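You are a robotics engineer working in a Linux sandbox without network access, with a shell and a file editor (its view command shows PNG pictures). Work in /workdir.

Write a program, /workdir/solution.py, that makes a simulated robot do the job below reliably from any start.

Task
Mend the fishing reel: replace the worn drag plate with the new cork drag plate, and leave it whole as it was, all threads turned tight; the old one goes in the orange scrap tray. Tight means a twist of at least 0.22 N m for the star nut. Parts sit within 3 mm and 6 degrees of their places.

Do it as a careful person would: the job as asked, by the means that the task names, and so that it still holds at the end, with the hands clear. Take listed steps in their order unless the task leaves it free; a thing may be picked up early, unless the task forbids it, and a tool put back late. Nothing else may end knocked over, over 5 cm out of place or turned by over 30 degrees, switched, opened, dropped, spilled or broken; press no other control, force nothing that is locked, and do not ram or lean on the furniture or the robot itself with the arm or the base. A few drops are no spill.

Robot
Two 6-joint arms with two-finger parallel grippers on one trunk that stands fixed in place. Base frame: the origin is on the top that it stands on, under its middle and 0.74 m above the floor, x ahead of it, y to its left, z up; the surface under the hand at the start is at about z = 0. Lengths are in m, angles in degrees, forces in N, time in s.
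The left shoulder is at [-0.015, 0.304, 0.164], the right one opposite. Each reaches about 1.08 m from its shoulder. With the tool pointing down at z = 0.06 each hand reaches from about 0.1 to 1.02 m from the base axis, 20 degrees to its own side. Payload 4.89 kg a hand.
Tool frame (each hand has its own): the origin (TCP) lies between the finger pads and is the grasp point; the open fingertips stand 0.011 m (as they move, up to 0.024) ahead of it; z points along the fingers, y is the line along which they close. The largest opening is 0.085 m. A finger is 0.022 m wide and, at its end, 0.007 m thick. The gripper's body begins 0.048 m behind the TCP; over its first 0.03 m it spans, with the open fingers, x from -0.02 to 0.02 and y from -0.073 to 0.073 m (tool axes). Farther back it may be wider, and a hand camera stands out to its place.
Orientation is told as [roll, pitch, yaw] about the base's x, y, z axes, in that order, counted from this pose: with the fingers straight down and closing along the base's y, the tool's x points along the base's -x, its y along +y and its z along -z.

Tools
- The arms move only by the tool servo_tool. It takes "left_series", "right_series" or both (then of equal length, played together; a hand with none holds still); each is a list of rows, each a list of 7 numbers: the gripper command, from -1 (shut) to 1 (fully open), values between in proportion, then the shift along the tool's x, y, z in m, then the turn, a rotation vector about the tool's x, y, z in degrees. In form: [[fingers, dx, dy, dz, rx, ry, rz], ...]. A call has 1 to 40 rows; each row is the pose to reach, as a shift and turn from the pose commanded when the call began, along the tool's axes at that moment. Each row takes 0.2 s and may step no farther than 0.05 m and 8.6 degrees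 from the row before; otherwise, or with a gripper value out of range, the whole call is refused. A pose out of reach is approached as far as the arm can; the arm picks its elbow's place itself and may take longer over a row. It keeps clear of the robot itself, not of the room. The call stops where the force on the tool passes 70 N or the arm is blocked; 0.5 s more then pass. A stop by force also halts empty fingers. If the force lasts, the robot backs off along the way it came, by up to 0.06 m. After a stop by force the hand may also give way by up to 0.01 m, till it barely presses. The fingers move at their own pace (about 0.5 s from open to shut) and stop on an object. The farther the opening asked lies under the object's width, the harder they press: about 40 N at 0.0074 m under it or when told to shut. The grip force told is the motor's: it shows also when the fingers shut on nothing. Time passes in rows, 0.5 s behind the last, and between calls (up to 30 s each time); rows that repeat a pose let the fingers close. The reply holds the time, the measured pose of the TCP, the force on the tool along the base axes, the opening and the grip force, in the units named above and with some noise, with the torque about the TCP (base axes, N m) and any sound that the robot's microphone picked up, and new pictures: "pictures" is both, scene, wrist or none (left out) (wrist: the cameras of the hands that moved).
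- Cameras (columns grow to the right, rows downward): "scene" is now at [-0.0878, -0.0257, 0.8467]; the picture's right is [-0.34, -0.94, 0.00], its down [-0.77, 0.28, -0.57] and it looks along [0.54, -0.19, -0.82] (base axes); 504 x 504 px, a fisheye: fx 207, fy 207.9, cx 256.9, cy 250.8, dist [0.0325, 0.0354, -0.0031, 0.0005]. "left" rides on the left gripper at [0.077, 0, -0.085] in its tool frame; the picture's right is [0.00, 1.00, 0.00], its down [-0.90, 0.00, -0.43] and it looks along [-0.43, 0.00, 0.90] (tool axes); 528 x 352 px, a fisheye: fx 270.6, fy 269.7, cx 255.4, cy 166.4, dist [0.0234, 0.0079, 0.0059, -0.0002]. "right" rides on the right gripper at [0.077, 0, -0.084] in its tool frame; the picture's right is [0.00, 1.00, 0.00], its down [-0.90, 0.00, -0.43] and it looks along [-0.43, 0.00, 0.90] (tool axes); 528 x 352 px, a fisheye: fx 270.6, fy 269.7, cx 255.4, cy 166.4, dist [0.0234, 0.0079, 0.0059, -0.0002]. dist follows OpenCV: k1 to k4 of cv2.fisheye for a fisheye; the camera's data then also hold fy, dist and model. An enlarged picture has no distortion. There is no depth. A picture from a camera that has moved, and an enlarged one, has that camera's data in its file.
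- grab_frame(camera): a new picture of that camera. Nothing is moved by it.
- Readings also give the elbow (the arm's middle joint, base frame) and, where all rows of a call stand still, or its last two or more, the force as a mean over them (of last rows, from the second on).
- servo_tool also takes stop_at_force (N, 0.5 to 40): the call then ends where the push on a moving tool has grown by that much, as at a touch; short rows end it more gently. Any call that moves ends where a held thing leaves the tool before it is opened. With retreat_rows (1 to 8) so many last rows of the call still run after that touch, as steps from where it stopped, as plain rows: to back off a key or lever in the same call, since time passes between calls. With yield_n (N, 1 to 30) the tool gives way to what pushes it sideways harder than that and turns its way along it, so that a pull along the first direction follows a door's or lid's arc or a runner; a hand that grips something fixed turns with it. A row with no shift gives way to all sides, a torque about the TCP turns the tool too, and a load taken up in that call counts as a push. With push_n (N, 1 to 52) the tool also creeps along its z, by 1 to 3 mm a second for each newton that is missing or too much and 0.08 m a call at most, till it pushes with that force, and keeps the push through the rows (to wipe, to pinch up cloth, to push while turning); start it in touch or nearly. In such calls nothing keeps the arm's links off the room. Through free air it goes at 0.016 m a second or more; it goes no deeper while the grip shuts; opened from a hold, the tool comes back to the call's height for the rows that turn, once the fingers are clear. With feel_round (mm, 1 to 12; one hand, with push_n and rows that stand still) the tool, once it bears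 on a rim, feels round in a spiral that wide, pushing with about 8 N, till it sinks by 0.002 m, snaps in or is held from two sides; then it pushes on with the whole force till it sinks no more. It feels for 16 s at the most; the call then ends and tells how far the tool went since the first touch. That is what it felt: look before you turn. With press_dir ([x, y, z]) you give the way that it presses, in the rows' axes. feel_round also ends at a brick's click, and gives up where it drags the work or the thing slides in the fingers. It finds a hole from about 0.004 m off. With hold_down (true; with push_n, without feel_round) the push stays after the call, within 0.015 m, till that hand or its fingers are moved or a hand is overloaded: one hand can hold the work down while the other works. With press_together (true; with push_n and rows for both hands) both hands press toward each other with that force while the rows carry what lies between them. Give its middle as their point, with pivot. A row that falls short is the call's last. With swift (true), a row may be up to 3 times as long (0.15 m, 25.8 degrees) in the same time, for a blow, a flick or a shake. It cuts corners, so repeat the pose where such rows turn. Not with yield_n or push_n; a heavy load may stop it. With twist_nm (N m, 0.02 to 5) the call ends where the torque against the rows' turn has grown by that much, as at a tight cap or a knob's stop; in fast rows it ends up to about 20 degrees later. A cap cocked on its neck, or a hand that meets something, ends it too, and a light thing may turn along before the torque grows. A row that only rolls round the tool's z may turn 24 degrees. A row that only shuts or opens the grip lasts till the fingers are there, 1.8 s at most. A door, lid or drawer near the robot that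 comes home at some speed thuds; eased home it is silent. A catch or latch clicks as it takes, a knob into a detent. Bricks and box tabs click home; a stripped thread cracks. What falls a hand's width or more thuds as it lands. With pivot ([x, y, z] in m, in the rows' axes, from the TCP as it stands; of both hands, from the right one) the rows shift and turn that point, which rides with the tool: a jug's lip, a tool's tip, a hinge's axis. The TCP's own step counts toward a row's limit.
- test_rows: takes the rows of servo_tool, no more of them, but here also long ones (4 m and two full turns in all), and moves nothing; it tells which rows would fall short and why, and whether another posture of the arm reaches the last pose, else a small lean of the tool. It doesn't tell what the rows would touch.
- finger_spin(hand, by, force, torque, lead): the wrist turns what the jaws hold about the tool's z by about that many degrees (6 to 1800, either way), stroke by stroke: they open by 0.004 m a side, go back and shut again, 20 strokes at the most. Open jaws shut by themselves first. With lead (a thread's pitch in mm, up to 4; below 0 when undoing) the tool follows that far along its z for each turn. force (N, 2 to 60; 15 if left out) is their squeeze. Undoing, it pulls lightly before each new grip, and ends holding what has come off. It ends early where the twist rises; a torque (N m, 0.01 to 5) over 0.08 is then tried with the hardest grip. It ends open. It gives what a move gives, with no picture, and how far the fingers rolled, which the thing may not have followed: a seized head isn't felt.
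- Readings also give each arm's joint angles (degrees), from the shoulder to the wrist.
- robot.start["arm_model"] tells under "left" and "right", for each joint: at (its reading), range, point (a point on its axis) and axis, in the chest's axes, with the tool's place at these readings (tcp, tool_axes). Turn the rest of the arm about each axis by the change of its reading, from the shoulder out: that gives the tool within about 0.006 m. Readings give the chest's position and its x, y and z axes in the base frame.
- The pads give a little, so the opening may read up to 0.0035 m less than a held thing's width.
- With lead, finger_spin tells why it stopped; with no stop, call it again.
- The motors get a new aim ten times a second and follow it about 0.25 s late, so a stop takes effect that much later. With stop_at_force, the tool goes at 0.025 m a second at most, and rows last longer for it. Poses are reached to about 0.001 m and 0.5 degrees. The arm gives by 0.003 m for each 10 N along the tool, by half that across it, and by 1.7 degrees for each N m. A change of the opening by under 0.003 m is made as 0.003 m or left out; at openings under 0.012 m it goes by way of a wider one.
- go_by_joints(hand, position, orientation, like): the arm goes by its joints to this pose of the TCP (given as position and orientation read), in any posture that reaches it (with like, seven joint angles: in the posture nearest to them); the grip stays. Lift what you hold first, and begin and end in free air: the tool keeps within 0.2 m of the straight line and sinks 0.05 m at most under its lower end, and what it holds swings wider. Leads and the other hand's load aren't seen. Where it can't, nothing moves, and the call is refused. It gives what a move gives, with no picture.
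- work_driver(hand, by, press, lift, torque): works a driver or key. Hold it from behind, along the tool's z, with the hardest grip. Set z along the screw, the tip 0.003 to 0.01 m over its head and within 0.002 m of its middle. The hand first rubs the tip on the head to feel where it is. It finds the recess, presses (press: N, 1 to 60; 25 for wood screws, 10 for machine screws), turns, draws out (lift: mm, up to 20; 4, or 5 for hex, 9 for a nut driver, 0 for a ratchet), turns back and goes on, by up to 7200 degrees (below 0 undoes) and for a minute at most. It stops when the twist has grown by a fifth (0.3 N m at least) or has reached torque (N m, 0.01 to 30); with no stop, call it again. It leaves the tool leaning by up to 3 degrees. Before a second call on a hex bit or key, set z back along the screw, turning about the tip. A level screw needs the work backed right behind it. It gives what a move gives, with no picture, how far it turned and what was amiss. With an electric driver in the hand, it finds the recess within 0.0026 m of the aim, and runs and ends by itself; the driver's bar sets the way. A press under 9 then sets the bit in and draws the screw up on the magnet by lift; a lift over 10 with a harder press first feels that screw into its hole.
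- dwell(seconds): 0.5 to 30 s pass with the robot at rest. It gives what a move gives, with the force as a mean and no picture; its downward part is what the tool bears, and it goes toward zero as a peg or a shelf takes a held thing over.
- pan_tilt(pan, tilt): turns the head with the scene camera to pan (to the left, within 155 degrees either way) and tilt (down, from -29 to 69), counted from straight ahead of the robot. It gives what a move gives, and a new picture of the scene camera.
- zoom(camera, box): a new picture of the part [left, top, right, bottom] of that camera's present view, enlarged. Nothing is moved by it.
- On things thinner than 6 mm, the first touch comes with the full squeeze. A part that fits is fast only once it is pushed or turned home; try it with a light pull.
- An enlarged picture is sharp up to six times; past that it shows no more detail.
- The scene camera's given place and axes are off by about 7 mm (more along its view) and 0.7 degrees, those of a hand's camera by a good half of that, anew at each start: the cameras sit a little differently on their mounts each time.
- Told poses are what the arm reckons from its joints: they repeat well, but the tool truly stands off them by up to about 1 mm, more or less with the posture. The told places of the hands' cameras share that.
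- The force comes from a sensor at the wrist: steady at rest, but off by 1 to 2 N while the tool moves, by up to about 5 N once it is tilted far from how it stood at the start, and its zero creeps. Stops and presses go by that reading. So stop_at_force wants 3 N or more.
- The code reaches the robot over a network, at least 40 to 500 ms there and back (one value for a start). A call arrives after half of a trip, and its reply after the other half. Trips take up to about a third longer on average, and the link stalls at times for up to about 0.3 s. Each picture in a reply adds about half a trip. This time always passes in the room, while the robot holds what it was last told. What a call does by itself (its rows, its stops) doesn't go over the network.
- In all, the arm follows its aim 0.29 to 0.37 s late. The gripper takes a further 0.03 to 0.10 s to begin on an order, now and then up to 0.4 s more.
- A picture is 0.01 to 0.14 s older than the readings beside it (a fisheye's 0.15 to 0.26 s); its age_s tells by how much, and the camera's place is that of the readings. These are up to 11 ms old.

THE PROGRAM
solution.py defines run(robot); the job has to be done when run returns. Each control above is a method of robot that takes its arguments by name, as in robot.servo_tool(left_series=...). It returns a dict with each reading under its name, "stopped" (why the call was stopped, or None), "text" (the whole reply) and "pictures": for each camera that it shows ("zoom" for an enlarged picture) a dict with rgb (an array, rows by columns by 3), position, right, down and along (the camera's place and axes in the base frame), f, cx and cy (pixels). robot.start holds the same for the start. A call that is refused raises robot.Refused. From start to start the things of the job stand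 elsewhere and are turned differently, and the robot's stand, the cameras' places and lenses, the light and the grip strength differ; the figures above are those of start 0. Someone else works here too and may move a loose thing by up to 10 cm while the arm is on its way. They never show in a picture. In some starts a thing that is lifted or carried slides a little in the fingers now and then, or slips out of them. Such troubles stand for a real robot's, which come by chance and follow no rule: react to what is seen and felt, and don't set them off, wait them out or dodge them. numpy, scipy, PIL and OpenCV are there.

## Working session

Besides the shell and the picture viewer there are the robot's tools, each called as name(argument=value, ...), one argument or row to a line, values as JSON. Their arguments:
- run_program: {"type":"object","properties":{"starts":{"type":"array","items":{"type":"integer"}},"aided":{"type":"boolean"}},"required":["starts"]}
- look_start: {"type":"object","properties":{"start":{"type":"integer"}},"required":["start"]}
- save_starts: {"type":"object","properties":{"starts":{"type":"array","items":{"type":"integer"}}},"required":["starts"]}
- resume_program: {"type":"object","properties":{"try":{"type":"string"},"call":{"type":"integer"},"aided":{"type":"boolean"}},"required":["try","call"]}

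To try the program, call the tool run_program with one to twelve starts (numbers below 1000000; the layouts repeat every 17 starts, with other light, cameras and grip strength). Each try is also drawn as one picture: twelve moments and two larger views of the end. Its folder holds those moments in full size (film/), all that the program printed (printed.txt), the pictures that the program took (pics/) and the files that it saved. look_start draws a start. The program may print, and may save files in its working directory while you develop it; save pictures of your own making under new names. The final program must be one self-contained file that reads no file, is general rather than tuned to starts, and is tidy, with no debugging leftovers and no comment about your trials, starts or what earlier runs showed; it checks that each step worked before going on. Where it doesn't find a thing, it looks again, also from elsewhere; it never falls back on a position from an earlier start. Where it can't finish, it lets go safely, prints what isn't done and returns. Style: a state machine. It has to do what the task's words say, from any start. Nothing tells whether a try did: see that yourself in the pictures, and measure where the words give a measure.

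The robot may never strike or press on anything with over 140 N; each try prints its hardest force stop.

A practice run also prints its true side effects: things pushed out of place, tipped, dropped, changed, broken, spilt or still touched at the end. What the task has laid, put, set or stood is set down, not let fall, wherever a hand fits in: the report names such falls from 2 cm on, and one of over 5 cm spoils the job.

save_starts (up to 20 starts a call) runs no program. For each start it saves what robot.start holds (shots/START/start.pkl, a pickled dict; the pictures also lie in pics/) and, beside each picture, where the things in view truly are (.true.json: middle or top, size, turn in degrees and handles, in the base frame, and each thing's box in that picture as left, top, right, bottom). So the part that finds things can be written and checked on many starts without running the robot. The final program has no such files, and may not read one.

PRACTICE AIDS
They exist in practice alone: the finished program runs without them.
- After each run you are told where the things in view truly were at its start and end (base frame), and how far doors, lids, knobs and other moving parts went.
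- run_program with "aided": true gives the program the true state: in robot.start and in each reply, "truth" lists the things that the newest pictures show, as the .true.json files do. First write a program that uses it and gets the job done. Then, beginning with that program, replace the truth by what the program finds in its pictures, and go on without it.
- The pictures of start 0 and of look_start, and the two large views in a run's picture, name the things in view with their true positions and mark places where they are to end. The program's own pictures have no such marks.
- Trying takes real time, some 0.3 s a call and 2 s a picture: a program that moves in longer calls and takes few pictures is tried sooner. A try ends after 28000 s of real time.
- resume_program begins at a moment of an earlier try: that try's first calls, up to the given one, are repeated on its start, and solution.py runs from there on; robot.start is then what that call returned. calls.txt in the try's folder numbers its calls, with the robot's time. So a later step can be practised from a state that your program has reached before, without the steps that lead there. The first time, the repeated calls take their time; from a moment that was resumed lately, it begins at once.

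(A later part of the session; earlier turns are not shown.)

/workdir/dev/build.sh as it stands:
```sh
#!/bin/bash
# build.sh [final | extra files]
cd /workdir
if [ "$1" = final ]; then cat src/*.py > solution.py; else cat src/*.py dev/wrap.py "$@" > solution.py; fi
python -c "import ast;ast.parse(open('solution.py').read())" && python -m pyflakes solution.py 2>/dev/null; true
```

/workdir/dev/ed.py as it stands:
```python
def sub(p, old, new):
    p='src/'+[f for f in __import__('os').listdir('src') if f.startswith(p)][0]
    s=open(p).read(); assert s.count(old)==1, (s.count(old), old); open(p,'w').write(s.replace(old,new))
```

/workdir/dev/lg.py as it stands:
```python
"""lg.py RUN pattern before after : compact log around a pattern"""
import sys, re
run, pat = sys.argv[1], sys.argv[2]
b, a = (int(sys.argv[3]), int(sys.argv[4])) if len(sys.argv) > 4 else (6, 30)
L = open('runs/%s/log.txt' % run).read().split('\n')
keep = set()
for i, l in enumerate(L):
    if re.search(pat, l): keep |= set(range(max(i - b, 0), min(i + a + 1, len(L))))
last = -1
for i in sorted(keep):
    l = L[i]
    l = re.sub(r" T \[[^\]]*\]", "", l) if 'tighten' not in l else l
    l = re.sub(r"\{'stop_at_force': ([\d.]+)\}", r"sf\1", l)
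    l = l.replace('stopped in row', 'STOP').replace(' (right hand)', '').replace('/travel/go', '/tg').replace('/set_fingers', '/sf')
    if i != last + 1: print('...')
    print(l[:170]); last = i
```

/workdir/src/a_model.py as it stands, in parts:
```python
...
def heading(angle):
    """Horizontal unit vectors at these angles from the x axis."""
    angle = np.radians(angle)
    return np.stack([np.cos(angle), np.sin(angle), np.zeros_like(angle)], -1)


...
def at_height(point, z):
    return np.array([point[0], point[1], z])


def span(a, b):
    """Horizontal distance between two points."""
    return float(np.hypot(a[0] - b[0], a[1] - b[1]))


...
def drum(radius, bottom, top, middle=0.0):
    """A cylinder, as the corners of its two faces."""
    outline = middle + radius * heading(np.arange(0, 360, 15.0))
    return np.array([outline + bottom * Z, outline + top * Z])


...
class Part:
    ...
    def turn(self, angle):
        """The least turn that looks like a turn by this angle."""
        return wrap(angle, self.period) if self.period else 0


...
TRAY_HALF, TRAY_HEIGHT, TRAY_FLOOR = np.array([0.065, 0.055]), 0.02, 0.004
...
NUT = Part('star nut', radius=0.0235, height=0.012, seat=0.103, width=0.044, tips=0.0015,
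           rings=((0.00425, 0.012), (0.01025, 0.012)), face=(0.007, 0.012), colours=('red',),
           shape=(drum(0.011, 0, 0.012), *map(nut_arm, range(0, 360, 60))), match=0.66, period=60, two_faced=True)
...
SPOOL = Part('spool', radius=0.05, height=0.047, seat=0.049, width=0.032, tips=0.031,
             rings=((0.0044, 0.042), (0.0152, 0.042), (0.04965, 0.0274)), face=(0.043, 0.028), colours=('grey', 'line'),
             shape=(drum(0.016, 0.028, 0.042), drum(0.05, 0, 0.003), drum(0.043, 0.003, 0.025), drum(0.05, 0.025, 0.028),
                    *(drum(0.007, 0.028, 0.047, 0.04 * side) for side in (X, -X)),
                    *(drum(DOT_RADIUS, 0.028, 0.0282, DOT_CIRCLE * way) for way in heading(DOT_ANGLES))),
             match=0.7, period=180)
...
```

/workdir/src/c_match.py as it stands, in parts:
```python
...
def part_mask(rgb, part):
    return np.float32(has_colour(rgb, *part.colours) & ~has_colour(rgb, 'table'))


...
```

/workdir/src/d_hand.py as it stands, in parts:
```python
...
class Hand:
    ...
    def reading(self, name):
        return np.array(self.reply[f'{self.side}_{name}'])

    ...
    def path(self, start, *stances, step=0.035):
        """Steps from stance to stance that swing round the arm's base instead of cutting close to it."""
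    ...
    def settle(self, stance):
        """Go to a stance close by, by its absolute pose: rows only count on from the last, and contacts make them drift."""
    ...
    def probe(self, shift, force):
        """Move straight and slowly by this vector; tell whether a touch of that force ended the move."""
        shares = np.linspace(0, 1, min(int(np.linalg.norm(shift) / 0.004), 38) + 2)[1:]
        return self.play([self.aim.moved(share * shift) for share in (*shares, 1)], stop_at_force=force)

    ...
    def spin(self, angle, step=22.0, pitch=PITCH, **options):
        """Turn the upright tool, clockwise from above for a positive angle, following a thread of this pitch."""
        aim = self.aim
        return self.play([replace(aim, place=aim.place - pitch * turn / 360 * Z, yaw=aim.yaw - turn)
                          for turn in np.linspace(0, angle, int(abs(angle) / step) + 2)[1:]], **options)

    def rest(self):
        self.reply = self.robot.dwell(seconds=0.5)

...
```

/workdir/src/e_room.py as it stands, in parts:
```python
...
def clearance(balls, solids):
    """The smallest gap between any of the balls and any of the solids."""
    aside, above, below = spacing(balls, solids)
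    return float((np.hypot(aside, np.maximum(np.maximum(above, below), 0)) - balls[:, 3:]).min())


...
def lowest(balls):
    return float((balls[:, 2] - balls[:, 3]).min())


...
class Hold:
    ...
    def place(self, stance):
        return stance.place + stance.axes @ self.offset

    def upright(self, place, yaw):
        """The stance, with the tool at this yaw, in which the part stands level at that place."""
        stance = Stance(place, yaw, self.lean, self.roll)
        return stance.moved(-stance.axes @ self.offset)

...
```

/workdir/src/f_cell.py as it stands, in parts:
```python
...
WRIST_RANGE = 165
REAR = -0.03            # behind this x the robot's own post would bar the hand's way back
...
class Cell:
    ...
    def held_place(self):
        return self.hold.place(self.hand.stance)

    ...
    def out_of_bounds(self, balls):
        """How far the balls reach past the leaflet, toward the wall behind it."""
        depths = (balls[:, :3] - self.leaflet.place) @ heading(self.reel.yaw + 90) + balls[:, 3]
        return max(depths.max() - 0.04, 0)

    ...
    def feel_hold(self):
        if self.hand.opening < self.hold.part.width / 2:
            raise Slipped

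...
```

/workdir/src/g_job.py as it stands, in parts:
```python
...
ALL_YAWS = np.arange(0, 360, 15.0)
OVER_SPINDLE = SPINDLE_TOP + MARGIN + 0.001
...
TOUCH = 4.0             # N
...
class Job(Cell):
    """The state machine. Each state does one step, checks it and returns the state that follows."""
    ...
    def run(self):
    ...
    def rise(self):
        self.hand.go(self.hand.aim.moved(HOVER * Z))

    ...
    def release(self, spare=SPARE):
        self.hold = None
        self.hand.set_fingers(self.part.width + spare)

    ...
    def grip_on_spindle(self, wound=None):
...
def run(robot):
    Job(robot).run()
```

```bash
cd /workdir; ls runs | tail -3; grep -c "out of reach" runs/038*/log.txt; python dev/lg.py 038_start12 "tighten" 0 0 | tail -8; for f in runs/038*/log.txt; do grep -c "  test " $f; done | tr '\n' ' '
```

```text
038_start302
038_start309
038_start310
runs/038_start101/log.txt:0
runs/038_start12/log.txt:0
runs/038_start2/log.txt:0
runs/038_start211/log.txt:0
runs/038_start300/log.txt:0
runs/038_start302/log.txt:0
runs/038_start309/log.txt:0
runs/038_start310/log.txt:0
...
261 433.5 screw/tighten/spin 1  [305.1 -149.4 126.8] [0.2, -0.1, 108.1] F [0.8, 0.6, 0.1] T [-0.04, 0.17, 0.2] w44.2 f37 j-82  
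262 434.4 screw/tighten/spin 1  [305.1 -149.4 126.8] [0.2, -0.1, 104.1] F [-2.2, -1.8, 3.0] T [0.14, -0.31, 0.23] w44.2 f37 j-78  
263 435.3 screw/tighten/spin 1  [305.1 -149.4 126.8] [0.2, -0.1, 100.2] F [-1.0, -0.1, 1.0] T [0.11, -0.07, 0.34] w44.2 f37 j-74  
264 436.2 screw/tighten/spin 1  [305.1 -149.4 126.7] [0.2, 0.0, 96.6] F [1.8, -0.2, 0.0] T [0.06, 0.38, 0.37] w44.2 f37 j-70  
265 437.1 screw/tighten/spin 1  [305.2 -149.4 126.7] [0.3, 0.0, 92.4] F [-2.9, -1.2, 3.7] T [-0.06, -0.09, 0.52] w44.2 f36 j-66  
6 6 12 6 6 3 6 3 
```

```bash
cd /workdir && grep -E "^==|^!!|loc[0-9]|likely|NO " runs/038_start302/log.txt | cut -c1-170 | sed -n 14,40p; python dev/lg.py 038_start302 "!! " 8 3
```

```text
== lift_off worn plate call 118
== scrap worn plate call 120
== fetch cork plate call 132
== put_on cork plate call 141
== check_seat cork plate call 148
== fetch spool call 149
== put_on spool call 158
== check_seat spool call 165
== take_off spool call 166
== lift_off spool call 172
== park spool call 174
== fetch spool call 180
== put_on spool call 188
== check_seat spool call 195
== fetch collar call 196
   see30 fetch/look_again/see_lying/see collar NO [221.8 -121.4 0.0] off [11.8 -11.4 0.0] edge [0.   0.05] col 0.00 
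!! fetch Slipped()
== recover collar call 200
   likely31 collar 3 [162.0 -30.0 6.0] [362.0 -118.0 66.0] [394.0 -118.0 16.0] [122.0 -194.0 6.0] [270.0 -118.0 6.0]
   loc32 recover/search/examine collar 3 at [162.0 -30.0 6.0] score 1.01 [165.0 -28.9 5.7] yaw -1 tilt 0 fall 55
== fetch collar call 220
== put_on collar call 228
== check_seat collar call 235
== fetch star nut call 236
== put_on star nut call 245
== screw star nut call 250
== finish star nut call 294
...
194 290.2 put_on/release/sf 1  [305.5 -150.6 103.9] [0.0, -0.2, 90.4] F [0.1, -0.2, 0.6] w50.4 f0 j-64  
195 291.3 put_on/rise/go 2  [305.3 -150.9 133.4] [0.0, -0.2, 90.4] F [0.5, -0.3, -0.1] w50.4 f0 j-64  
== check_seat spool call 195
   see29 check_seat/see_on_spindle/see spool OK [305.6 -150.3 49.3] off [0.6 -0.2 -3.7] edge [0.53 0.52 0.59] col 0.85 yaw 90.1
== fetch collar call 196
197 292.6 fetch/release/sf 1  [305.3 -150.9 133.3] [0.0, -0.2, 90.4] F [0.4, -0.1, -0.4] w40.3 f0 j-64  
199 295.9 fetch/approach/tg 12  [210.2 -110.0 55.4] [0.1, -0.3, 15.3] F [0.3, -0.3, 0.5] w40.3 f0 j26  
   see30 fetch/look_again/see_lying/see collar NO [221.8 -121.4 0.0] off [11.8 -11.4 0.0] edge [0.   0.05] col 0.00 
!! fetch Slipped()
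== recover collar call 200
201 297.1 recover/rise/go 2  [209.8 -110.3 85.2] [0.1, -0.2, 15.3] F [-0.1, 0.1, -0.7] w40.3 f0 j26  
203 299.1 recover/search/viewpoints/face/tg 6  [254.3 -113.0 190.7] [0.3, 20.1, 0.2] F [0.6, 0.3, 0.2] w40.3 f0 j27  
```

```bash
cd /workdir && for r in 038_start12 038_start302 037_start305 038_start211; do echo $r; grep -E "mount|spool (OK|NO)" runs/$r/log.txt | sed -E 's/edge.*col [0-9.]+//' | cut -c1-130 | tail -n +2; done; python dev/lg.py 038_start302 "== put_on spool" 0 12 | head -16
```

```text
038_start12
   mount [0.1 -0.9 0.6] [-0.27  0.03 -0.6 ] [304.9 -149.9 0.0] 270.00 misfit 0.111
   see9 take_off/grip_on_spindle/see_on_spindle/see spool OK [304.9 -150.5 49.7] off [-0.1 -0.6 -3.3]  yaw 90.2
   see10 lift_off/check_hold/see spool OK [305.0 -149.6 127.1] off [-0.2 -0.0 0.3]  yaw 90.0
   see11 park/look_again/see_lying/see spool OK [339.8 -10.1 0.0] off [0.4 0.0 0.0]  yaw 104.8
   see19 fetch/look_again/see_lying/see spool OK [339.7 -10.2 0.0] off [-0.1 -0.2 0.0]  yaw 104.7
   see20 fetch/check_hold/see spool OK [339.3 -10.6 30.2] off [-0.3 -0.1 0.5]  yaw 104.8
   see21 put_on/check_hold/see spool OK [304.7 -149.5 121.5] off [0.2 -0.0 -5.8]  yaw 86.5
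   see22 check_seat/see_on_spindle/see spool OK [304.9 -150.2 49.7] off [-0.0 -0.3 -3.3]  yaw 86.5
260 432.6 screw/turn_nut/spin 25 {'twist_nm': 0.15} [305.1 -149.4 126.8] [0.2, -0.1, 111.4] F [-0.9, 0.0, 1.5] T [-0.05, -0.13, -0
038_start302
   mount [2.1 -0.6 -4.4] [-0.1  -0.18  0.12] [305.0 -150.2 0.0] 270.19 misfit 0.093
   see9 take_off/grip_on_spindle/see_on_spindle/see spool OK [305.1 -150.5 49.0] off [0.2 -0.3 -4.0]  yaw 90.2
   see10 lift_off/check_hold/see spool OK [304.6 -150.3 126.8] off [-0.1 -0.0 -0.5]  yaw 90.0
   see11 park/look_again/see_lying/see spool OK [339.8 -9.9 0.0] off [0.2 0.0 0.0]  yaw 105.0
   see19 fetch/look_again/see_lying/see spool OK [339.9 -10.3 0.0] off [0.2 -0.4 0.0]  yaw 105.0
   see20 fetch/check_hold/see spool OK [339.4 -10.6 30.2] off [-0.2 -0.1 -0.0]  yaw 105.2
   see21 put_on/check_hold/see spool OK [304.7 -149.9 123.7] off [0.3 0.0 -3.7]  yaw 85.3
   see22 check_seat/see_on_spindle/see spool OK [304.9 -150.4 49.3] off [-0.1 -0.3 -3.7]  yaw 85.2
   see23 take_off/grip_on_spindle/see_on_spindle/see spool OK [305.0 -150.7 49.1] off [0.0 -0.5 -3.9]  yaw 85.3
   see24 lift_off/check_hold/see spool OK [304.6 -150.5 126.9] off [0.1 -0.0 -0.4]  yaw 84.6
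   see25 park/look_again/see_lying/see spool OK [339.8 -10.2 0.0] off [0.1 -0.2 0.0]  yaw 104.8
   see26 fetch/look_again/see_lying/see spool OK [339.8 -10.5 0.0] off [0.0 -0.2 0.0]  yaw 104.8
   see27 fetch/check_hold/see spool OK [339.0 -10.4 29.3] off [-0.1 -0.0 -0.1]  yaw 105.0
   see28 put_on/check_hold/see spool OK [304.8 -149.9 127.1] off [0.0 0.0 -0.1]  yaw 90.2
   see29 check_seat/see_on_spindle/see spool OK [305.6 -150.3 49.3] off [0.6 -0.2 -3.7]  yaw 90.1
287 455.4 screw/turn_nut/spin 26 {'twist_nm': 0.15} [305.0 -149.8 126.4] [0.1, -0.1, 113.8] F [0.6, 0.4, -0.2] T [-0.02, 0.07, -0.
037_start305
   mount [4.1 -4.5 0.9] [-0.1   0.08 -0.13] [305.1 -150.4 0.0] 269.75 misfit 0.083
   see9 take_off/grip_on_spindle/see_on_spindle/see spool OK [305.0 -150.8 49.5] off [-0.0 -0.4 -3.5]  yaw 89.7
   see10 lift_off/check_hold/see spool OK [305.2 -151.4 127.3] off [0.2 -0.0 0.2]  yaw 89.4
   see11 park/look_again/see_lying/see spool OK [309.9 -289.8 0.0] off [0.1 0.5 0.0]  yaw 60.0
   see20 fetch/look_again/see_lying/see spool OK [310.0 -289.7 0.0] off [0.1 0.1 0.0]  yaw 59.9
   see21 fetch/check_hold/see spool OK [309.7 -289.6 20.6] off [0.1 -0.0 -0.1]  yaw 60.1
   see22 put_on/check_hold/see spool OK [304.6 -150.7 126.1] off [0.0 -0.0 -1.6]  yaw 93.5
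   see23 check_seat/see_on_spindle/see spool OK [305.5 -150.7 49.6] off [0.4 -0.3 -3.4]  yaw 93.9
   see24 take_off/grip_on_spindle/see_on_spindle/see spool OK [305.6 -150.5 49.5] off [0.5 -0.1 -3.5]  yaw 93.9
   see25 lift_off/check_hold/see spool OK [305.2 -150.4 127.3] off [0.2 0.0 0.1]  yaw 93.7
   see26 park/look_again/see_lying/see spool OK [310.1 -289.9 0.0] off [-0.1 -0.1 0.0]  yaw 60.2
   see27 fetch/look_again/see_lying/see spool OK [310.1 -289.8 0.0] off [-0.1 0.1 0.0]  yaw 60.2
   see28 fetch/check_hold/see spool OK [309.5 -290.0 20.3] off [0.2 -0.1 0.1]  yaw 60.4
   see29 put_on/check_hold/see spool OK [305.1 -149.9 127.7] off [0.1 -0.0 0.1]  yaw 89.2
   see30 put_on/slide_down/check_hold/see spool OK [305.3 -150.2 49.3] off [0.1 -0.0 -1.7]  yaw 92.6
   see31 check_seat/see_on_spindle/see spool OK [305.1 -150.3 49.7] off [0.0 0.1 -3.3]  yaw 93.1
310 524.2 screw/turn_nut/spin 26 {'twist_nm': 0.15} [305.0 -150.3 126.4] [0.0, 0.1, 112.6] F [-1.6, -0.4, 1.8] T [-0.04, -0.17, -0
038_start211
   mount [2.5 1.3 -4.3] [-0.44  0.27 -0.37] [251.2 -173.2 0.0] 314.21 misfit 0.117
   see9 take_off/grip_on_spindle/see_on_spindle/see spool OK [251.4 -173.4 49.4] off [0.2 -0.2 -3.6]  yaw 134.4
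   see10 lift_off/check_hold/see spool OK [251.2 -173.3 127.5] off [-0.1 -0.1 0.0]  yaw 134.3
   see11 park/look_again/see_lying/see spool OK [199.9 -29.7 0.0] off [-0.1 -0.1 0.0]  yaw 164.6
   see19 fetch/look_again/see_lying/see spool OK [199.9 -29.5 0.0] off [0.0 0.2 0.0]  yaw 164.6
   see20 fetch/check_hold/see spool OK [200.1 -29.5 30.1] off [0.1 0.3 0.2]  yaw 164.6
   see21 put_on/check_hold/see spool OK [250.1 -173.2 127.6] off [-0.1 -0.1 0.1]  yaw 134.0
   see22 check_seat/see_on_spindle/see spool OK [251.0 -173.3 49.4] off [-0.2 -0.0 -3.6]  yaw 133.8
238 409.6 screw/turn_nut/spin 26 {'twist_nm': 0.15} [251.3 -173.4 126.9] [0.0, -0.1, 117.6] F [-4.0, -1.9, 5.3] T [0.2, -0.4, -0.1
...
== put_on spool call 158
160 243.6 put_on/tg 8  [304.9 -149.9 182.2] [0.3, 0.1, 90.1] F [0.5, 0.4, -1.4] w31.6 f28 j-64  
   see21 put_on/check_hold/see spool OK [304.7 -149.9 123.7] off [0.3 0.0 -3.7] edge [0.89 0.53 0.52] col 0.73 yaw 85.3
162 244.7 put_on/slide_down/settle 0  [305.2 -150.2 186.0] [0.2, 0.0, 90.1] F [0.2, 0.2, -1.8] w31.6 f28 j-64  
163 249.7 put_on/slide_down/probe 22 sf4.0 [305.3 -150.4 107.3] [0.2, 0.1, 90.1] F [0.5, 0.2, -0.9] w31.6 f27 j-64 STOP 22: the force on the tool changed by as much as wa
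164 250.8 put_on/release/sf 1  [305.3 -150.4 107.1] [0.2, 0.1, 90.1] F [0.3, 0.1, 0.5] w50.4 f0 j-64  
165 251.9 put_on/rise/go 2  [305.0 -150.4 137.2] [0.2, 0.0, 90.1] F [0.4, -0.2, 0.0] w50.4 f0 j-64  
== check_seat spool call 165
   see22 check_seat/see_on_spindle/see spool OK [304.9 -150.4 49.3] off [-0.1 -0.3 -3.7] edge [0.54 0.54 0.64] col 0.85 yaw 85.2
== take_off spool call 166
168 253.3 take_off/grip_on_spindle/approach/tg 2  [304.9 -150.6 133.7] [0.2, 0.1, 90.1] F [0.3, 0.0, 0.4] w50.4 f0 j-64  
   see23 take_off/grip_on_spindle/see_on_spindle/see spool OK [305.0 -150.7 49.1] off [0.0 -0.5 -3.9] edge [0.51 0.55 0.62] col 0.81 yaw 85.3
170 254.6 take_off/grip_on_spindle/grip/settle 0  [305.0 -150.5 133.8] [0.2, 0.1, 85.5] F [0.5, 0.1, 0.2] w50.4 f0 j-59  
...
== put_on spool call 188
```

```bash
cd /workdir && cat > /tmp/e5.py <<'E'
import sys; sys.path.insert(0,'dev')
from ed import sub
sub('g_', '''        hand.settle(self.hold.upright(at_height(self.reel.place, OVER_SPINDLE), hand.aim.yaw))
''', '''        turn = part.turn(self.reel.yaw + self.hold.yaw - hand.aim.yaw) if part is SPOOL else 0
        hand.settle(self.hold.upright(at_height(self.reel.place, OVER_SPINDLE), hand.aim.yaw + turn))
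''')
E
python /tmp/e5.py; cat src/*.py | awk 'length>120 {print FILENAME": "FNR": "length": "$0}'; python -m pyflakes --version; python - <<'E'
import re,glob,ast
s=''.join(open(f).read() for f in sorted(glob.glob('/workdir/src/*.py')))
t=ast.parse(s)
names=set()
for n in ast.walk(t):
    if isinstance(n,(ast.FunctionDef,ast.ClassDef)): names.add(n.name)
    if isinstance(n,ast.Name) and isinstance(n.ctx,ast.Store): names.add(n.id)
    if isinstance(n,ast.Attribute) and isinstance(n.ctx,ast.Store): names.add(n.attr)
print([n for n in names if len(re.findall(r'\b'+n+r'\b',s))<2])
for f in ast.walk(t):
    if isinstance(f,ast.FunctionDef):
        st={n.id for n in ast.walk(f) if isinstance(n,ast.Name) and isinstance(n.ctx,ast.Store)}|{a.arg for a in f.args.args}
        ld={n.id for n in ast.walk(f) if isinstance(n,ast.Name) and isinstance(n.ctx,ast.Load)}
        u=st-ld-{'_','self'}
        if u: print(f.name,u)
E
```

```text
-: 158: 121:              shape=(drum(0.016, 0.028, 0.042), drum(0.05, 0, 0.003), drum(0.043, 0.003, 0.025), drum(0.05, 0.025, 0.028),
-: 165: 121: WORN = replace(CORK, name='worn plate', rings=((0.0256, 0.0068),), colours=('dark', 'brass'), match=0.62, two_faced=True)
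-: 444: 125:     """The edges of an image as two channels: their strength, from 0 to 1, times the cosine and sine of twice their angle."""
-: 486: 122:         return [cv2.resize(np.float32(layer), (side, side), interpolation=cv2.INTER_AREA) for layer in (image, image > 0)]
-: 710: 124:         """Go to a stance close by, by its absolute pose: rows only count on from the last, and contacts make them drift."""
-: 947: 121:         return all(abs(offset @ heading(self.tray.yaw + turn)) < half - margin for turn, half in zip((0, 90), TRAY_HALF))
-: 998: 123:             if abs(winding) <= WRIST_RANGE and span(wrist, hand.base) > 0.245 and lowest(balls * (1, 1, 1, 1.15)) > -0.002:
-: 1381: 121:             caught = self.hand.probe((OVER_SPINDLE - self.held_place()[2]) * Z, TOUCH if self.part is NUT else 3 * TOUCH)
-: 1402: 121:         If the tool can't lean so far as to bring the part level, it leans enough for the part to tip onto its underside.
-: 1406: 121:             stance = replace(hold, lean=min(hold.lean, max(50, hold.lean - 65)), roll=0.6 * hold.roll).upright(spot, yaw)
[]
blobs {'count'}
put_on {'hand'}
python3.13: No module named pyflakes
```

```bash
cd /workdir && cat > /tmp/e6.py <<'E'
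import sys; sys.path.insert(0,'dev')
from ed import sub
sub('a_', '''             shape=(drum(0.016, 0.028, 0.042), drum(0.05, 0, 0.003), drum(0.043, 0.003, 0.025), drum(0.05, 0.025, 0.028),
                    *(drum''', '''             shape=(drum(0.016, 0.028, 0.042), drum(0.05, 0, 0.003), drum(0.043, 0.003, 0.025),
                    drum(0.05, 0.025, 0.028), *(drum''')
sub('a_', '''colours=('dark', 'brass'), match=0.62, two_faced=True)''', '''colours=('dark', 'brass'), match=0.62,
               two_faced=True)''')
sub('c_match', '''    """The edges of an image as two channels: their strength, from 0 to 1, times the cosine and sine of twice their angle."""
''', '''    """The edges of an image as two channels: their strength, up to 1, times the cosine and sine of twice their angle."""
'''.replace('The edges of an image as two channels','Edges as two channels'))
sub('c_match', '''        return [cv2.resize(np.float32(layer), (side, side), interpolation=cv2.INTER_AREA) for layer in (image, image > 0)]
''', '''        return shrunk(image, side), shrunk(image > 0, side)
''')
sub('c_match', '''        mask, shades = (cv2.resize(image, (side, side), interpolation=cv2.INTER_AREA)
                        for image in (part_mask(rgb, part), np.log(rgb + 25)))
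''', '''        mask, shades = shrunk(part_mask(rgb, part), side), shrunk(np.log(rgb + 25), side)
''')
sub('c_match', '''def edge_field(''', '''def shrunk(image, side):
    return cv2.resize(np.float32(image), (side, side), interpolation=cv2.INTER_AREA)


def edge_field(''')
sub('d_', '''"""Go to a stance close by, by its absolute pose: rows only count on from the last, and contacts make them drift."""''',
 '''"""Go to a stance close by, by its absolute pose; rows count on from the last, and contacts make them drift."""''')
sub('f_', '''        return all(abs(offset @ heading(self.tray.yaw + turn)) < half - margin for turn, half in zip((0, 90), TRAY_HALF))
''', '''        return bool(np.all(abs(heading(self.tray.yaw + np.array([0, 90])) @ offset) < TRAY_HALF - margin))
''')
sub('f_', '''            if abs(winding) <= WRIST_RANGE and span(wrist, hand.base) > 0.245 and lowest(balls * (1, 1, 1, 1.15)) > -0.002:
                gap = clearance(balls, solids)
                cost = (abs(stance.lean) + 2 * abs(stance.roll)) / 15 + abs(winding - wound) / 150
                if gap > -0.002 and stance.place[0] > REAR and not self.out_of_bounds(balls):
                    ranked.append((cost + 150 * max(0.015 - gap, 0) + 3 * (gap < 0.003), index, stance, back))
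''', '''            in_range = abs(winding) <= WRIST_RANGE and span(wrist, hand.base) > 0.245 and stance.place[0] > REAR
            in_room = lowest(balls * (1, 1, 1, 1.15)) > -0.002 and not self.out_of_bounds(balls)
            if in_range and in_room and (gap := clearance(balls, solids)) > -0.002:
                awkwardness = (abs(stance.lean) + 2 * abs(stance.roll)) / 15 + abs(winding - wound) / 150
                crowding = 150 * max(0.015 - gap, 0) + 3 * (gap < 0.003)
                ranked.append((awkwardness + crowding, index, stance, back))
''')
sub('g_', '''        for _ in range(4):
            caught = self.hand.probe((OVER_SPINDLE - self.held_place()[2]) * Z, TOUCH if self.part is NUT else 3 * TOUCH)
            self.feel_hold()
            if not caught or self.part is NUT:
                break
        return not caught
''', '''        for force in [TOUCH] if self.part is NUT else [3 * TOUCH] * 4:
            caught = self.hand.probe((OVER_SPINDLE - self.held_place()[2]) * Z, force)
            self.feel_hold()
            if not caught:
                return True
        return False
''')
sub('g_', '''        If the tool can't lean so far as to bring the part level, it leans enough for the part to tip onto its underside.
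        """
        hand, hold, stances = self.hand, self.hold, []
        for yaw in ALL_YAWS:
            stance = replace(hold, lean=min(hold.lean, max(50, hold.lean - 65)), roll=0.6 * hold.roll).upright(spot, yaw)
''', '''        Where the tool can't lean so far as to bring the part level, it leans enough for it to tip onto its underside.
        """
        hand, hold, stances = self.hand, self.hold, []
        eased = replace(hold, lean=min(hold.lean, max(50, hold.lean - 65)), roll=0.6 * hold.roll)
        for yaw in ALL_YAWS:
            stance = eased.upright(spot, yaw)
''')
sub('c_find', '''count, labels, stats, _ =''', '''_, labels, stats, _ =''')
sub('g_', '''        hand, hold, part = self.hand, self.hold, self.part
        over =''', '''        hold, part = self.hold, self.part
        over =''')
E
python /tmp/e6.py; cat src/*.py | awk 'length>120 {print FNR": "length": "$0}'; dev/build.sh; sed -n 150,166p src/a_model.py
```

```text
NUT = Part('star nut', radius=0.0235, height=0.012, seat=0.103, width=0.044, tips=0.0015,
           rings=((0.00425, 0.012), (0.01025, 0.012)), face=(0.007, 0.012), colours=('red',),
           shape=(drum(0.011, 0, 0.012), *map(nut_arm, range(0, 360, 60))), match=0.66, period=60, two_faced=True)
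COLLAR = Part('collar', radius=0.011, height=0.012, seat=0.091, width=0.022, tips=0.0015,
              rings=((0.00445, 0.012), (0.01025, 0.012)), face=(0.0075, 0.012), colours=('brass',),
              shape=(drum(0.011, 0, 0.012),), match=0.74, two_faced=True)
SPOOL = Part('spool', radius=0.05, height=0.047, seat=0.049, width=0.032, tips=0.031,
             rings=((0.0044, 0.042), (0.0152, 0.042), (0.04965, 0.0274)), face=(0.043, 0.028), colours=('grey', 'line'),
             shape=(drum(0.016, 0.028, 0.042), drum(0.05, 0, 0.003), drum(0.043, 0.003, 0.025),
                    drum(0.05, 0.025, 0.028), *(drum(0.007, 0.028, 0.047, 0.04 * side) for side in (X, -X)),
                    *(drum(DOT_RADIUS, 0.028, 0.0282, DOT_CIRCLE * way) for way in heading(DOT_ANGLES))),
             match=0.7, period=180)
CORK = Part('cork plate', radius=0.026, height=0.009, seat=0.040, width=0.052, tips=0.001,
            rings=((0.0044, 0.009), (0.02535, 0.0083)), face=(0.016, 0.009), colours=('cork', 'brass'),
            shape=(drum(0.026, 0, 0.009),), match=0.85)
WORN = replace(CORK, name='worn plate', rings=((0.0256, 0.0068),), colours=('dark', 'brass'), match=0.62,
               two_faced=True)
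```

run_program(
  starts=[400,401,402,403,404,405,406,407,408,409,410,411],
)

```text
start 400: the program ran to its end; ended at 500 s after 271 calls; force stops 0; side effects: none; picture: runs/039_start400/film.png
truly, at the start (base frame, m): new cork drag plate middle [0.239, -0.23, 0.005], turned -173.0 degrees; reel spool middle [0.305, -0.15, 0.072], turned -90.0 degrees; brass collar middle [0.305, -0.15, 0.097], turned -90.0 degrees; star nut middle [0.305, -0.15, 0.109], turned -90.0 degrees; scrap top [0.37, -0.412, 0.004], turned -152.0 degrees; orange scrap tray middle [0.37, -0.412, 0.01], turned -152.0 degrees; reel leaflet middle [0.639, -0.18, 0.133], turned -89.0 degrees; blue fishing line spool middle [0.64, -0.61, 0.011], turned -90.0 degrees
truly, at the end (base frame, m): new cork drag plate middle [0.305, -0.15, 0.045], turned -161.0 degrees; reel spool middle [0.305, -0.15, 0.072], turned -90.0 degrees; brass collar middle [0.305, -0.15, 0.097], turned -90.0 degrees; star nut middle [0.305, -0.15, 0.109], turned 90.0 degrees; worn drag plate middle [0.371, -0.411, 0.009], turned -135.0 degrees; scrap top [0.37, -0.412, 0.004], turned -152.0 degrees; reel leaflet middle [0.639, -0.18, 0.133], turned -89.0 degrees; orange scrap tray middle [0.37, -0.412, 0.01], turned -152.0 degrees
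Done: the cork plate is in, the star nut is tight and the worn plate lies in the tray.
t=500 calls=271 setbacks=1 Slipped@fetch:cork

start 401: the program ran to its end; ended at 554 s after 277 calls; force stops 0; side effects: none; picture: runs/039_start401/film.png
truly, at the start (base frame, m): new cork drag plate middle [0.355, -0.026, 0.005], turned 111.0 degrees; reel spool middle [0.305, -0.15, 0.072], turned -90.0 degrees; brass collar middle [0.305, -0.15, 0.097], turned -90.0 degrees; star nut middle [0.305, -0.15, 0.109], turned -90.0 degrees; scrap top [0.251, -0.287, 0.004], turned 172.0 degrees; reel leaflet middle [0.588, -0.167, 0.133], turned -99.0 degrees; blue fishing line spool middle [0.64, -0.61, 0.011], turned -90.0 degrees; orange scrap tray middle [0.251, -0.287, 0.01], turned 172.0 degrees
truly, at the end (base frame, m): new cork drag plate middle [0.305, -0.15, 0.045], turned 94.0 degrees; reel spool middle [0.306, -0.15, 0.072], turned -90.0 degrees; brass collar middle [0.305, -0.15, 0.097], turned -91.0 degrees; star nut middle [0.305, -0.15, 0.109], turned 92.0 degrees; worn drag plate middle [0.252, -0.288, 0.009], turned -120.0 degrees; scrap top [0.251, -0.287, 0.004], turned 172.0 degrees; orange scrap tray middle [0.251, -0.287, 0.01], turned 172.0 degrees; reel leaflet middle [0.588, -0.167, 0.133], turned -99.0 degrees
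Done: the cork plate is in, the star nut is tight and the worn plate lies in the tray.
t=554 calls=277 setbacks=1 Slipped@put_on:spoo

start 402: the program ran to its end; ended at 417 s after 246 calls; force stops 0; side effects: none; picture: runs/039_start402/film.png
truly, at the start (base frame, m): new cork drag plate middle [0.166, -0.28, 0.005], turned 26.0 degrees; reel spool middle [0.251, -0.173, 0.072], turned -45.0 degrees; brass collar middle [0.251, -0.173, 0.097], turned -45.0 degrees; star nut middle [0.251, -0.173, 0.109], turned -45.0 degrees; scrap top [0.245, -0.386, 0.004], turned 151.0 degrees; reel leaflet middle [0.508, 0.049, 0.133], turned -48.0 degrees; orange scrap tray middle [0.245, -0.386, 0.01], turned 151.0 degrees
truly, at the end (base frame, m): new cork drag plate middle [0.251, -0.174, 0.045], turned 26.0 degrees; reel spool middle [0.251, -0.173, 0.072], turned -45.0 degrees; brass collar middle [0.251, -0.173, 0.097], turned -46.0 degrees; star nut middle [0.251, -0.173, 0.109], turned 153.0 degrees; worn drag plate middle [0.245, -0.386, 0.009], turned -105.0 degrees; scrap top [0.245, -0.386, 0.004], turned 151.0 degrees; orange scrap tray middle [0.245, -0.386, 0.01], turned 151.0 degrees; reel leaflet middle [0.508, 0.049, 0.133], turned -48.0 degrees
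Done: the cork plate is in, the star nut is tight and the worn plate lies in the tray.
t=417 calls=246 setbacks=0

start 403: the program ran to its end; ended at 600 s after 326 calls; force stops 0; side effects: none; picture: runs/039_start403/film.png
truly, at the start (base frame, m): new cork drag plate middle [0.13, -0.276, 0.005], turned 10.0 degrees; reel spool middle [0.305, -0.15, 0.072], turned -90.0 degrees; brass collar middle [0.305, -0.15, 0.097], turned -90.0 degrees; star nut middle [0.305, -0.15, 0.109], turned -90.0 degrees; scrap top [0.321, -0.354, 0.004], turned -94.0 degrees; reel leaflet middle [0.617, -0.034, 0.133], turned -95.0 degrees; blue fishing line spool middle [0.64, -0.61, 0.011], turned -90.0 degrees; orange scrap tray middle [0.321, -0.354, 0.01], turned -94.0 degrees
truly, at the end (base frame, m): new cork drag plate middle [0.305, -0.15, 0.045], turned 10.0 degrees; reel spool middle [0.305, -0.149, 0.072], turned -90.0 degrees; brass collar middle [0.305, -0.15, 0.097], turned 116.0 degrees; star nut middle [0.305, -0.15, 0.109], turned 91.0 degrees; worn drag plate middle [0.321, -0.355, 0.009], turned 165.0 degrees; scrap top [0.321, -0.354, 0.004], turned -94.0 degrees; orange scrap tray middle [0.321, -0.354, 0.01], turned -94.0 degrees; reel leaflet middle [0.617, -0.034, 0.133], turned -95.0 degrees
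Done: the cork plate is in, the star nut is tight and the worn plate lies in the tray.
t=599 calls=326 setbacks=2 Slipped@put_on:spoo Slipped@put_on:coll rescue:coll

start 404: the program ran to its end; ended at 450 s after 243 calls; force stops 0; side effects: none; picture: runs/039_start404/film.png
truly, at the start (base frame, m): new cork drag plate middle [0.282, -0.245, 0.005], turned -86.0 degrees; reel spool middle [0.305, -0.15, 0.072], turned -90.0 degrees; brass collar middle [0.305, -0.15, 0.097], turned -90.0 degrees; star nut middle [0.305, -0.15, 0.109], turned -90.0 degrees; scrap top [0.118, -0.213, 0.004], turned -27.0 degrees; blue fishing line spool middle [0.64, -0.61, 0.011], turned -90.0 degrees; reel leaflet middle [0.647, -0.122, 0.133], turned -85.0 degrees
truly, at the end (base frame, m): new cork drag plate middle [0.305, -0.15, 0.045], turned -72.0 degrees; reel spool middle [0.306, -0.15, 0.072], turned -90.0 degrees; brass collar middle [0.305, -0.15, 0.097], turned -89.0 degrees; star nut middle [0.305, -0.15, 0.109], turned 95.0 degrees; worn drag plate middle [0.119, -0.214, 0.009], turned -120.0 degrees; scrap top [0.118, -0.213, 0.004], turned -27.0 degrees; orange scrap tray middle [0.118, -0.213, 0.01], turned -27.0 degrees; reel leaflet middle [0.647, -0.122, 0.133], turned -85.0 degrees
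Done: the cork plate is in, the star nut is tight and the worn plate lies in the tray.
t=450 calls=243 setbacks=0

start 405: the program ran to its end; ended at 413 s after 243 calls; force stops 0; side effects: none; picture: runs/039_start405/film.png
truly, at the start (base frame, m): new cork drag plate middle [0.101, -0.207, 0.005], turned -109.0 degrees; reel spool middle [0.18, -0.102, 0.072], turned -45.0 degrees; brass collar middle [0.18, -0.102, 0.097], turned -45.0 degrees; star nut middle [0.18, -0.102, 0.109], turned -45.0 degrees; scrap top [0.311, -0.188, 0.004], turned 113.0 degrees; reel leaflet middle [0.363, 0.068, 0.133], turned -44.0 degrees; blue fishing line spool middle [0.742, -0.191, 0.011], turned -45.0 degrees; orange scrap tray middle [0.311, -0.188, 0.01], turned 113.0 degrees
truly, at the end (base frame, m): reel spool middle [0.18, -0.103, 0.072], turned -46.0 degrees; brass collar middle [0.181, -0.102, 0.097], turned -45.0 degrees; star nut middle [0.18, -0.102, 0.109], turned -177.0 degrees; worn drag plate middle [0.312, -0.188, 0.009], turned -60.0 degrees; scrap top [0.311, -0.188, 0.004], turned 113.0 degrees; reel leaflet middle [0.363, 0.068, 0.133], turned -44.0 degrees; orange scrap tray middle [0.311, -0.188, 0.01], turned 113.0 degrees
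Done: the cork plate is in, the star nut is tight and the worn plate lies in the tray.
t=413 calls=243 setbacks=0

start 406: the program ran to its end; ended at 511 s after 239 calls; force stops 0; side effects: none; picture: runs/039_start406/film.png
truly, at the start (base frame, m): new cork drag plate middle [0.374, -0.213, 0.005], turned -74.0 degrees; reel spool middle [0.18, -0.102, 0.072], turned -45.0 degrees; brass collar middle [0.18, -0.102, 0.097], turned -45.0 degrees; star nut middle [0.18, -0.102, 0.109], turned -45.0 degrees; scrap top [0.218, -0.322, 0.004], turned 0.0 degrees; reel leaflet middle [0.421, -0.029, 0.133], turned -47.0 degrees
truly, at the end (base frame, m): new cork drag plate middle [0.181, -0.102, 0.045], turned -47.0 degrees; reel spool middle [0.18, -0.103, 0.072], turned -45.0 degrees; brass collar middle [0.181, -0.102, 0.097], turned -45.0 degrees; star nut middle [0.18, -0.102, 0.109], turned -176.0 degrees; worn drag plate middle [0.217, -0.322, 0.009], turned -90.0 degrees; scrap top [0.218, -0.322, 0.004], turned 0.0 degrees; reel leaflet middle [0.421, -0.029, 0.133], turned -47.0 degrees; orange scrap tray middle [0.218, -0.322, 0.01], turned 0.0 degrees
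Done: the cork plate is in, the star nut is tight and the worn plate lies in the tray.
t=511 calls=239 setbacks=0

start 407: the program ran to its end; ended at 520 s after 274 calls; force stops 0; side effects: none; picture: runs/039_start407/film.png
truly, at the start (base frame, m): new cork drag plate middle [0.199, -0.337, 0.005], turned -119.0 degrees; reel spool middle [0.305, -0.15, 0.072], turned -90.0 degrees; brass collar middle [0.305, -0.15, 0.097], turned -90.0 degrees; star nut middle [0.305, -0.15, 0.109], turned -90.0 degrees; scrap top [0.332, -0.506, 0.004], turned -86.0 degrees; reel leaflet middle [0.577, -0.243, 0.133], turned -103.0 degrees; blue fishing line spool middle [0.64, -0.61, 0.011], turned -90.0 degrees; orange scrap tray middle [0.332, -0.506, 0.01], turned -86.0 degrees
truly, at the end (base frame, m): new cork drag plate middle [0.305, -0.15, 0.045], turned -89.0 degrees; reel spool middle [0.305, -0.15, 0.072], turned -90.0 degrees; brass collar middle [0.305, -0.15, 0.097], turned -90.0 degrees; star nut middle [0.305, -0.15, 0.109], turned -90.0 degrees; worn drag plate middle [0.331, -0.507, 0.009], turned -179.0 degrees; scrap top [0.332, -0.506, 0.004], turned -86.0 degrees; reel leaflet middle [0.577, -0.243, 0.133], turned -103.0 degrees
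Done: the cork plate is in, the star nut is tight and the worn plate lies in the tray.
t=520 calls=274 setbacks=1 Slipped@fetch:star

start 408: the program ran to its end; ended at 473 s after 284 calls; force stops 0; side effects: none; picture: runs/039_start408/film.png
truly, at the start (base frame, m): new cork drag plate middle [0.234, -0.204, 0.005], turned 114.0 degrees; reel spool middle [0.18, -0.102, 0.072], turned -45.0 degrees; brass collar middle [0.18, -0.102, 0.097], turned -45.0 degrees; star nut middle [0.18, -0.102, 0.109], turned -45.0 degrees; scrap top [0.364, -0.412, 0.004], turned -47.0 degrees; reel leaflet middle [0.37, 0.003, 0.133], turned -47.0 degrees; orange scrap tray middle [0.364, -0.412, 0.01], turned -47.0 degrees
truly, at the end (base frame, m): new cork drag plate middle [0.181, -0.102, 0.045], turned 142.0 degrees; reel spool middle [0.18, -0.102, 0.072], turned -45.0 degrees; brass collar middle [0.18, -0.103, 0.097], turned -54.0 degrees; star nut middle [0.18, -0.102, 0.109], turned 121.0 degrees; worn drag plate middle [0.366, -0.414, 0.009], turned -135.0 degrees; scrap top [0.364, -0.412, 0.004], turned -47.0 degrees; reel leaflet middle [0.37, 0.003, 0.133], turned -47.0 degrees
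Done: the cork plate is in, the star nut is tight and the worn plate lies in the tray.
t=473 calls=284 setbacks=2 Slipped@lift_off:coll Slipped@fetch:coll

start 409: the program ran to its end; ended at 421 s after 246 calls; force stops 0; side effects: none; picture: runs/039_start409/film.png
truly, at the start (base frame, m): new cork drag plate middle [0.166, -0.323, 0.005], turned 158.0 degrees; reel spool middle [0.251, -0.173, 0.072], turned -45.0 degrees; brass collar middle [0.251, -0.173, 0.097], turned -45.0 degrees; star nut middle [0.251, -0.173, 0.109], turned -45.0 degrees; scrap top [0.473, -0.453, 0.004], turned -31.0 degrees; reel leaflet middle [0.427, 0.029, 0.133], turned -34.0 degrees; orange scrap tray middle [0.473, -0.453, 0.01], turned -31.0 degrees
truly, at the end (base frame, m): new cork drag plate middle [0.251, -0.173, 0.045], turned 173.0 degrees; reel spool middle [0.251, -0.173, 0.072], turned -45.0 degrees; brass collar middle [0.251, -0.173, 0.097], turned -46.0 degrees; star nut middle [0.251, -0.173, 0.109], turned 151.0 degrees; worn drag plate middle [0.474, -0.454, 0.009], turned -106.0 degrees; scrap top [0.473, -0.453, 0.004], turned -31.0 degrees; reel leaflet middle [0.427, 0.029, 0.133], turned -34.0 degrees
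Done: the cork plate is in, the star nut is tight and the worn plate lies in the tray.
t=421 calls=246 setbacks=0

start 410: the program ran to its end; ended at 432 s after 256 calls; force stops 0; side effects: none; picture: runs/039_start410/film.png
truly, at the start (base frame, m): new cork drag plate middle [0.21, -0.312, 0.005], turned -141.0 degrees; reel spool middle [0.251, -0.173, 0.072], turned -45.0 degrees; brass collar middle [0.251, -0.173, 0.097], turned -45.0 degrees; star nut middle [0.251, -0.173, 0.109], turned -45.0 degrees; scrap top [0.45, -0.386, 0.004], turned -51.0 degrees; blue fishing line spool middle [0.813, -0.262, 0.011], turned -45.0 degrees; reel leaflet middle [0.472, 0.055, 0.133], turned -31.0 degrees; orange scrap tray middle [0.45, -0.386, 0.01], turned -51.0 degrees
truly, at the end (base frame, m): new cork drag plate middle [0.252, -0.173, 0.045], turned -110.0 degrees; reel spool middle [0.251, -0.173, 0.072], turned -45.0 degrees; brass collar middle [0.252, -0.173, 0.097], turned -45.0 degrees; star nut middle [0.251, -0.173, 0.109], turned 154.0 degrees; worn drag plate middle [0.451, -0.387, 0.009], turned -136.0 degrees; scrap top [0.45, -0.386, 0.004], turned -51.0 degrees; reel leaflet middle [0.472, 0.055, 0.133], turned -31.0 degrees; orange scrap tray middle [0.45, -0.386, 0.01], turned -51.0 degrees
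Done: the cork plate is in, the star nut is tight and the worn plate lies in the tray.
t=432 calls=256 setbacks=0

start 411: the program ran to its end; ended at 406 s after 248 calls; force stops 0; side effects: none; picture: runs/039_start411/film.png
truly, at the start (base frame, m): new cork drag plate middle [0.242, -0.333, 0.005], turned -58.0 degrees; reel spool middle [0.251, -0.173, 0.072], turned -45.0 degrees; brass collar middle [0.251, -0.173, 0.097], turned -45.0 degrees; star nut middle [0.251, -0.173, 0.109], turned -45.0 degrees; scrap top [0.566, -0.314, 0.004], turned -30.0 degrees; reel leaflet middle [0.511, 0.038, 0.133], turned -46.0 degrees; orange scrap tray middle [0.566, -0.314, 0.01], turned -30.0 degrees
truly, at the end (base frame, m): new cork drag plate middle [0.251, -0.173, 0.045], turned -12.0 degrees; reel spool middle [0.251, -0.173, 0.072], turned -45.0 degrees; brass collar middle [0.252, -0.174, 0.097], turned -46.0 degrees; star nut middle [0.251, -0.173, 0.109], turned 149.0 degrees; worn drag plate middle [0.568, -0.315, 0.009], turned -120.0 degrees; scrap top [0.566, -0.314, 0.004], turned -30.0 degrees; reel leaflet middle [0.511, 0.038, 0.133], turned -46.0 degrees
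Done: the cork plate is in, the star nut is tight and the worn plate lies in the tray.
t=406 calls=248 setbacks=0
```

```bash
cd /workdir; cat > dev/x9.py <<'E'


# ======== dev: after the job, measure the twist at which the nut moves on
def experiment(job):
    Job.run(job)
    hand = job.hand; job.part = NUT
    job.grip_on_spindle(wound=0)
    hand.rest(); t0 = hand.reading('ft_torque')[2]; y0 = hand.stance.yaw; out = []
    sense = 1 if int(job.robot.start['pictures']['right']['rgb'].sum()) % 2 else -1
    for k in range(14):
        hand.spin(1.5 * sense); hand.rest()
        out.append('%.1f:%.2f' % (y0 - hand.stance.yaw, hand.reading('ft_torque')[2] - t0))
    print('twist', ' '.join(out))
    job.release(); job.rise()
E
dev/build.sh dev/x9.py
```

```text
(no output)
```

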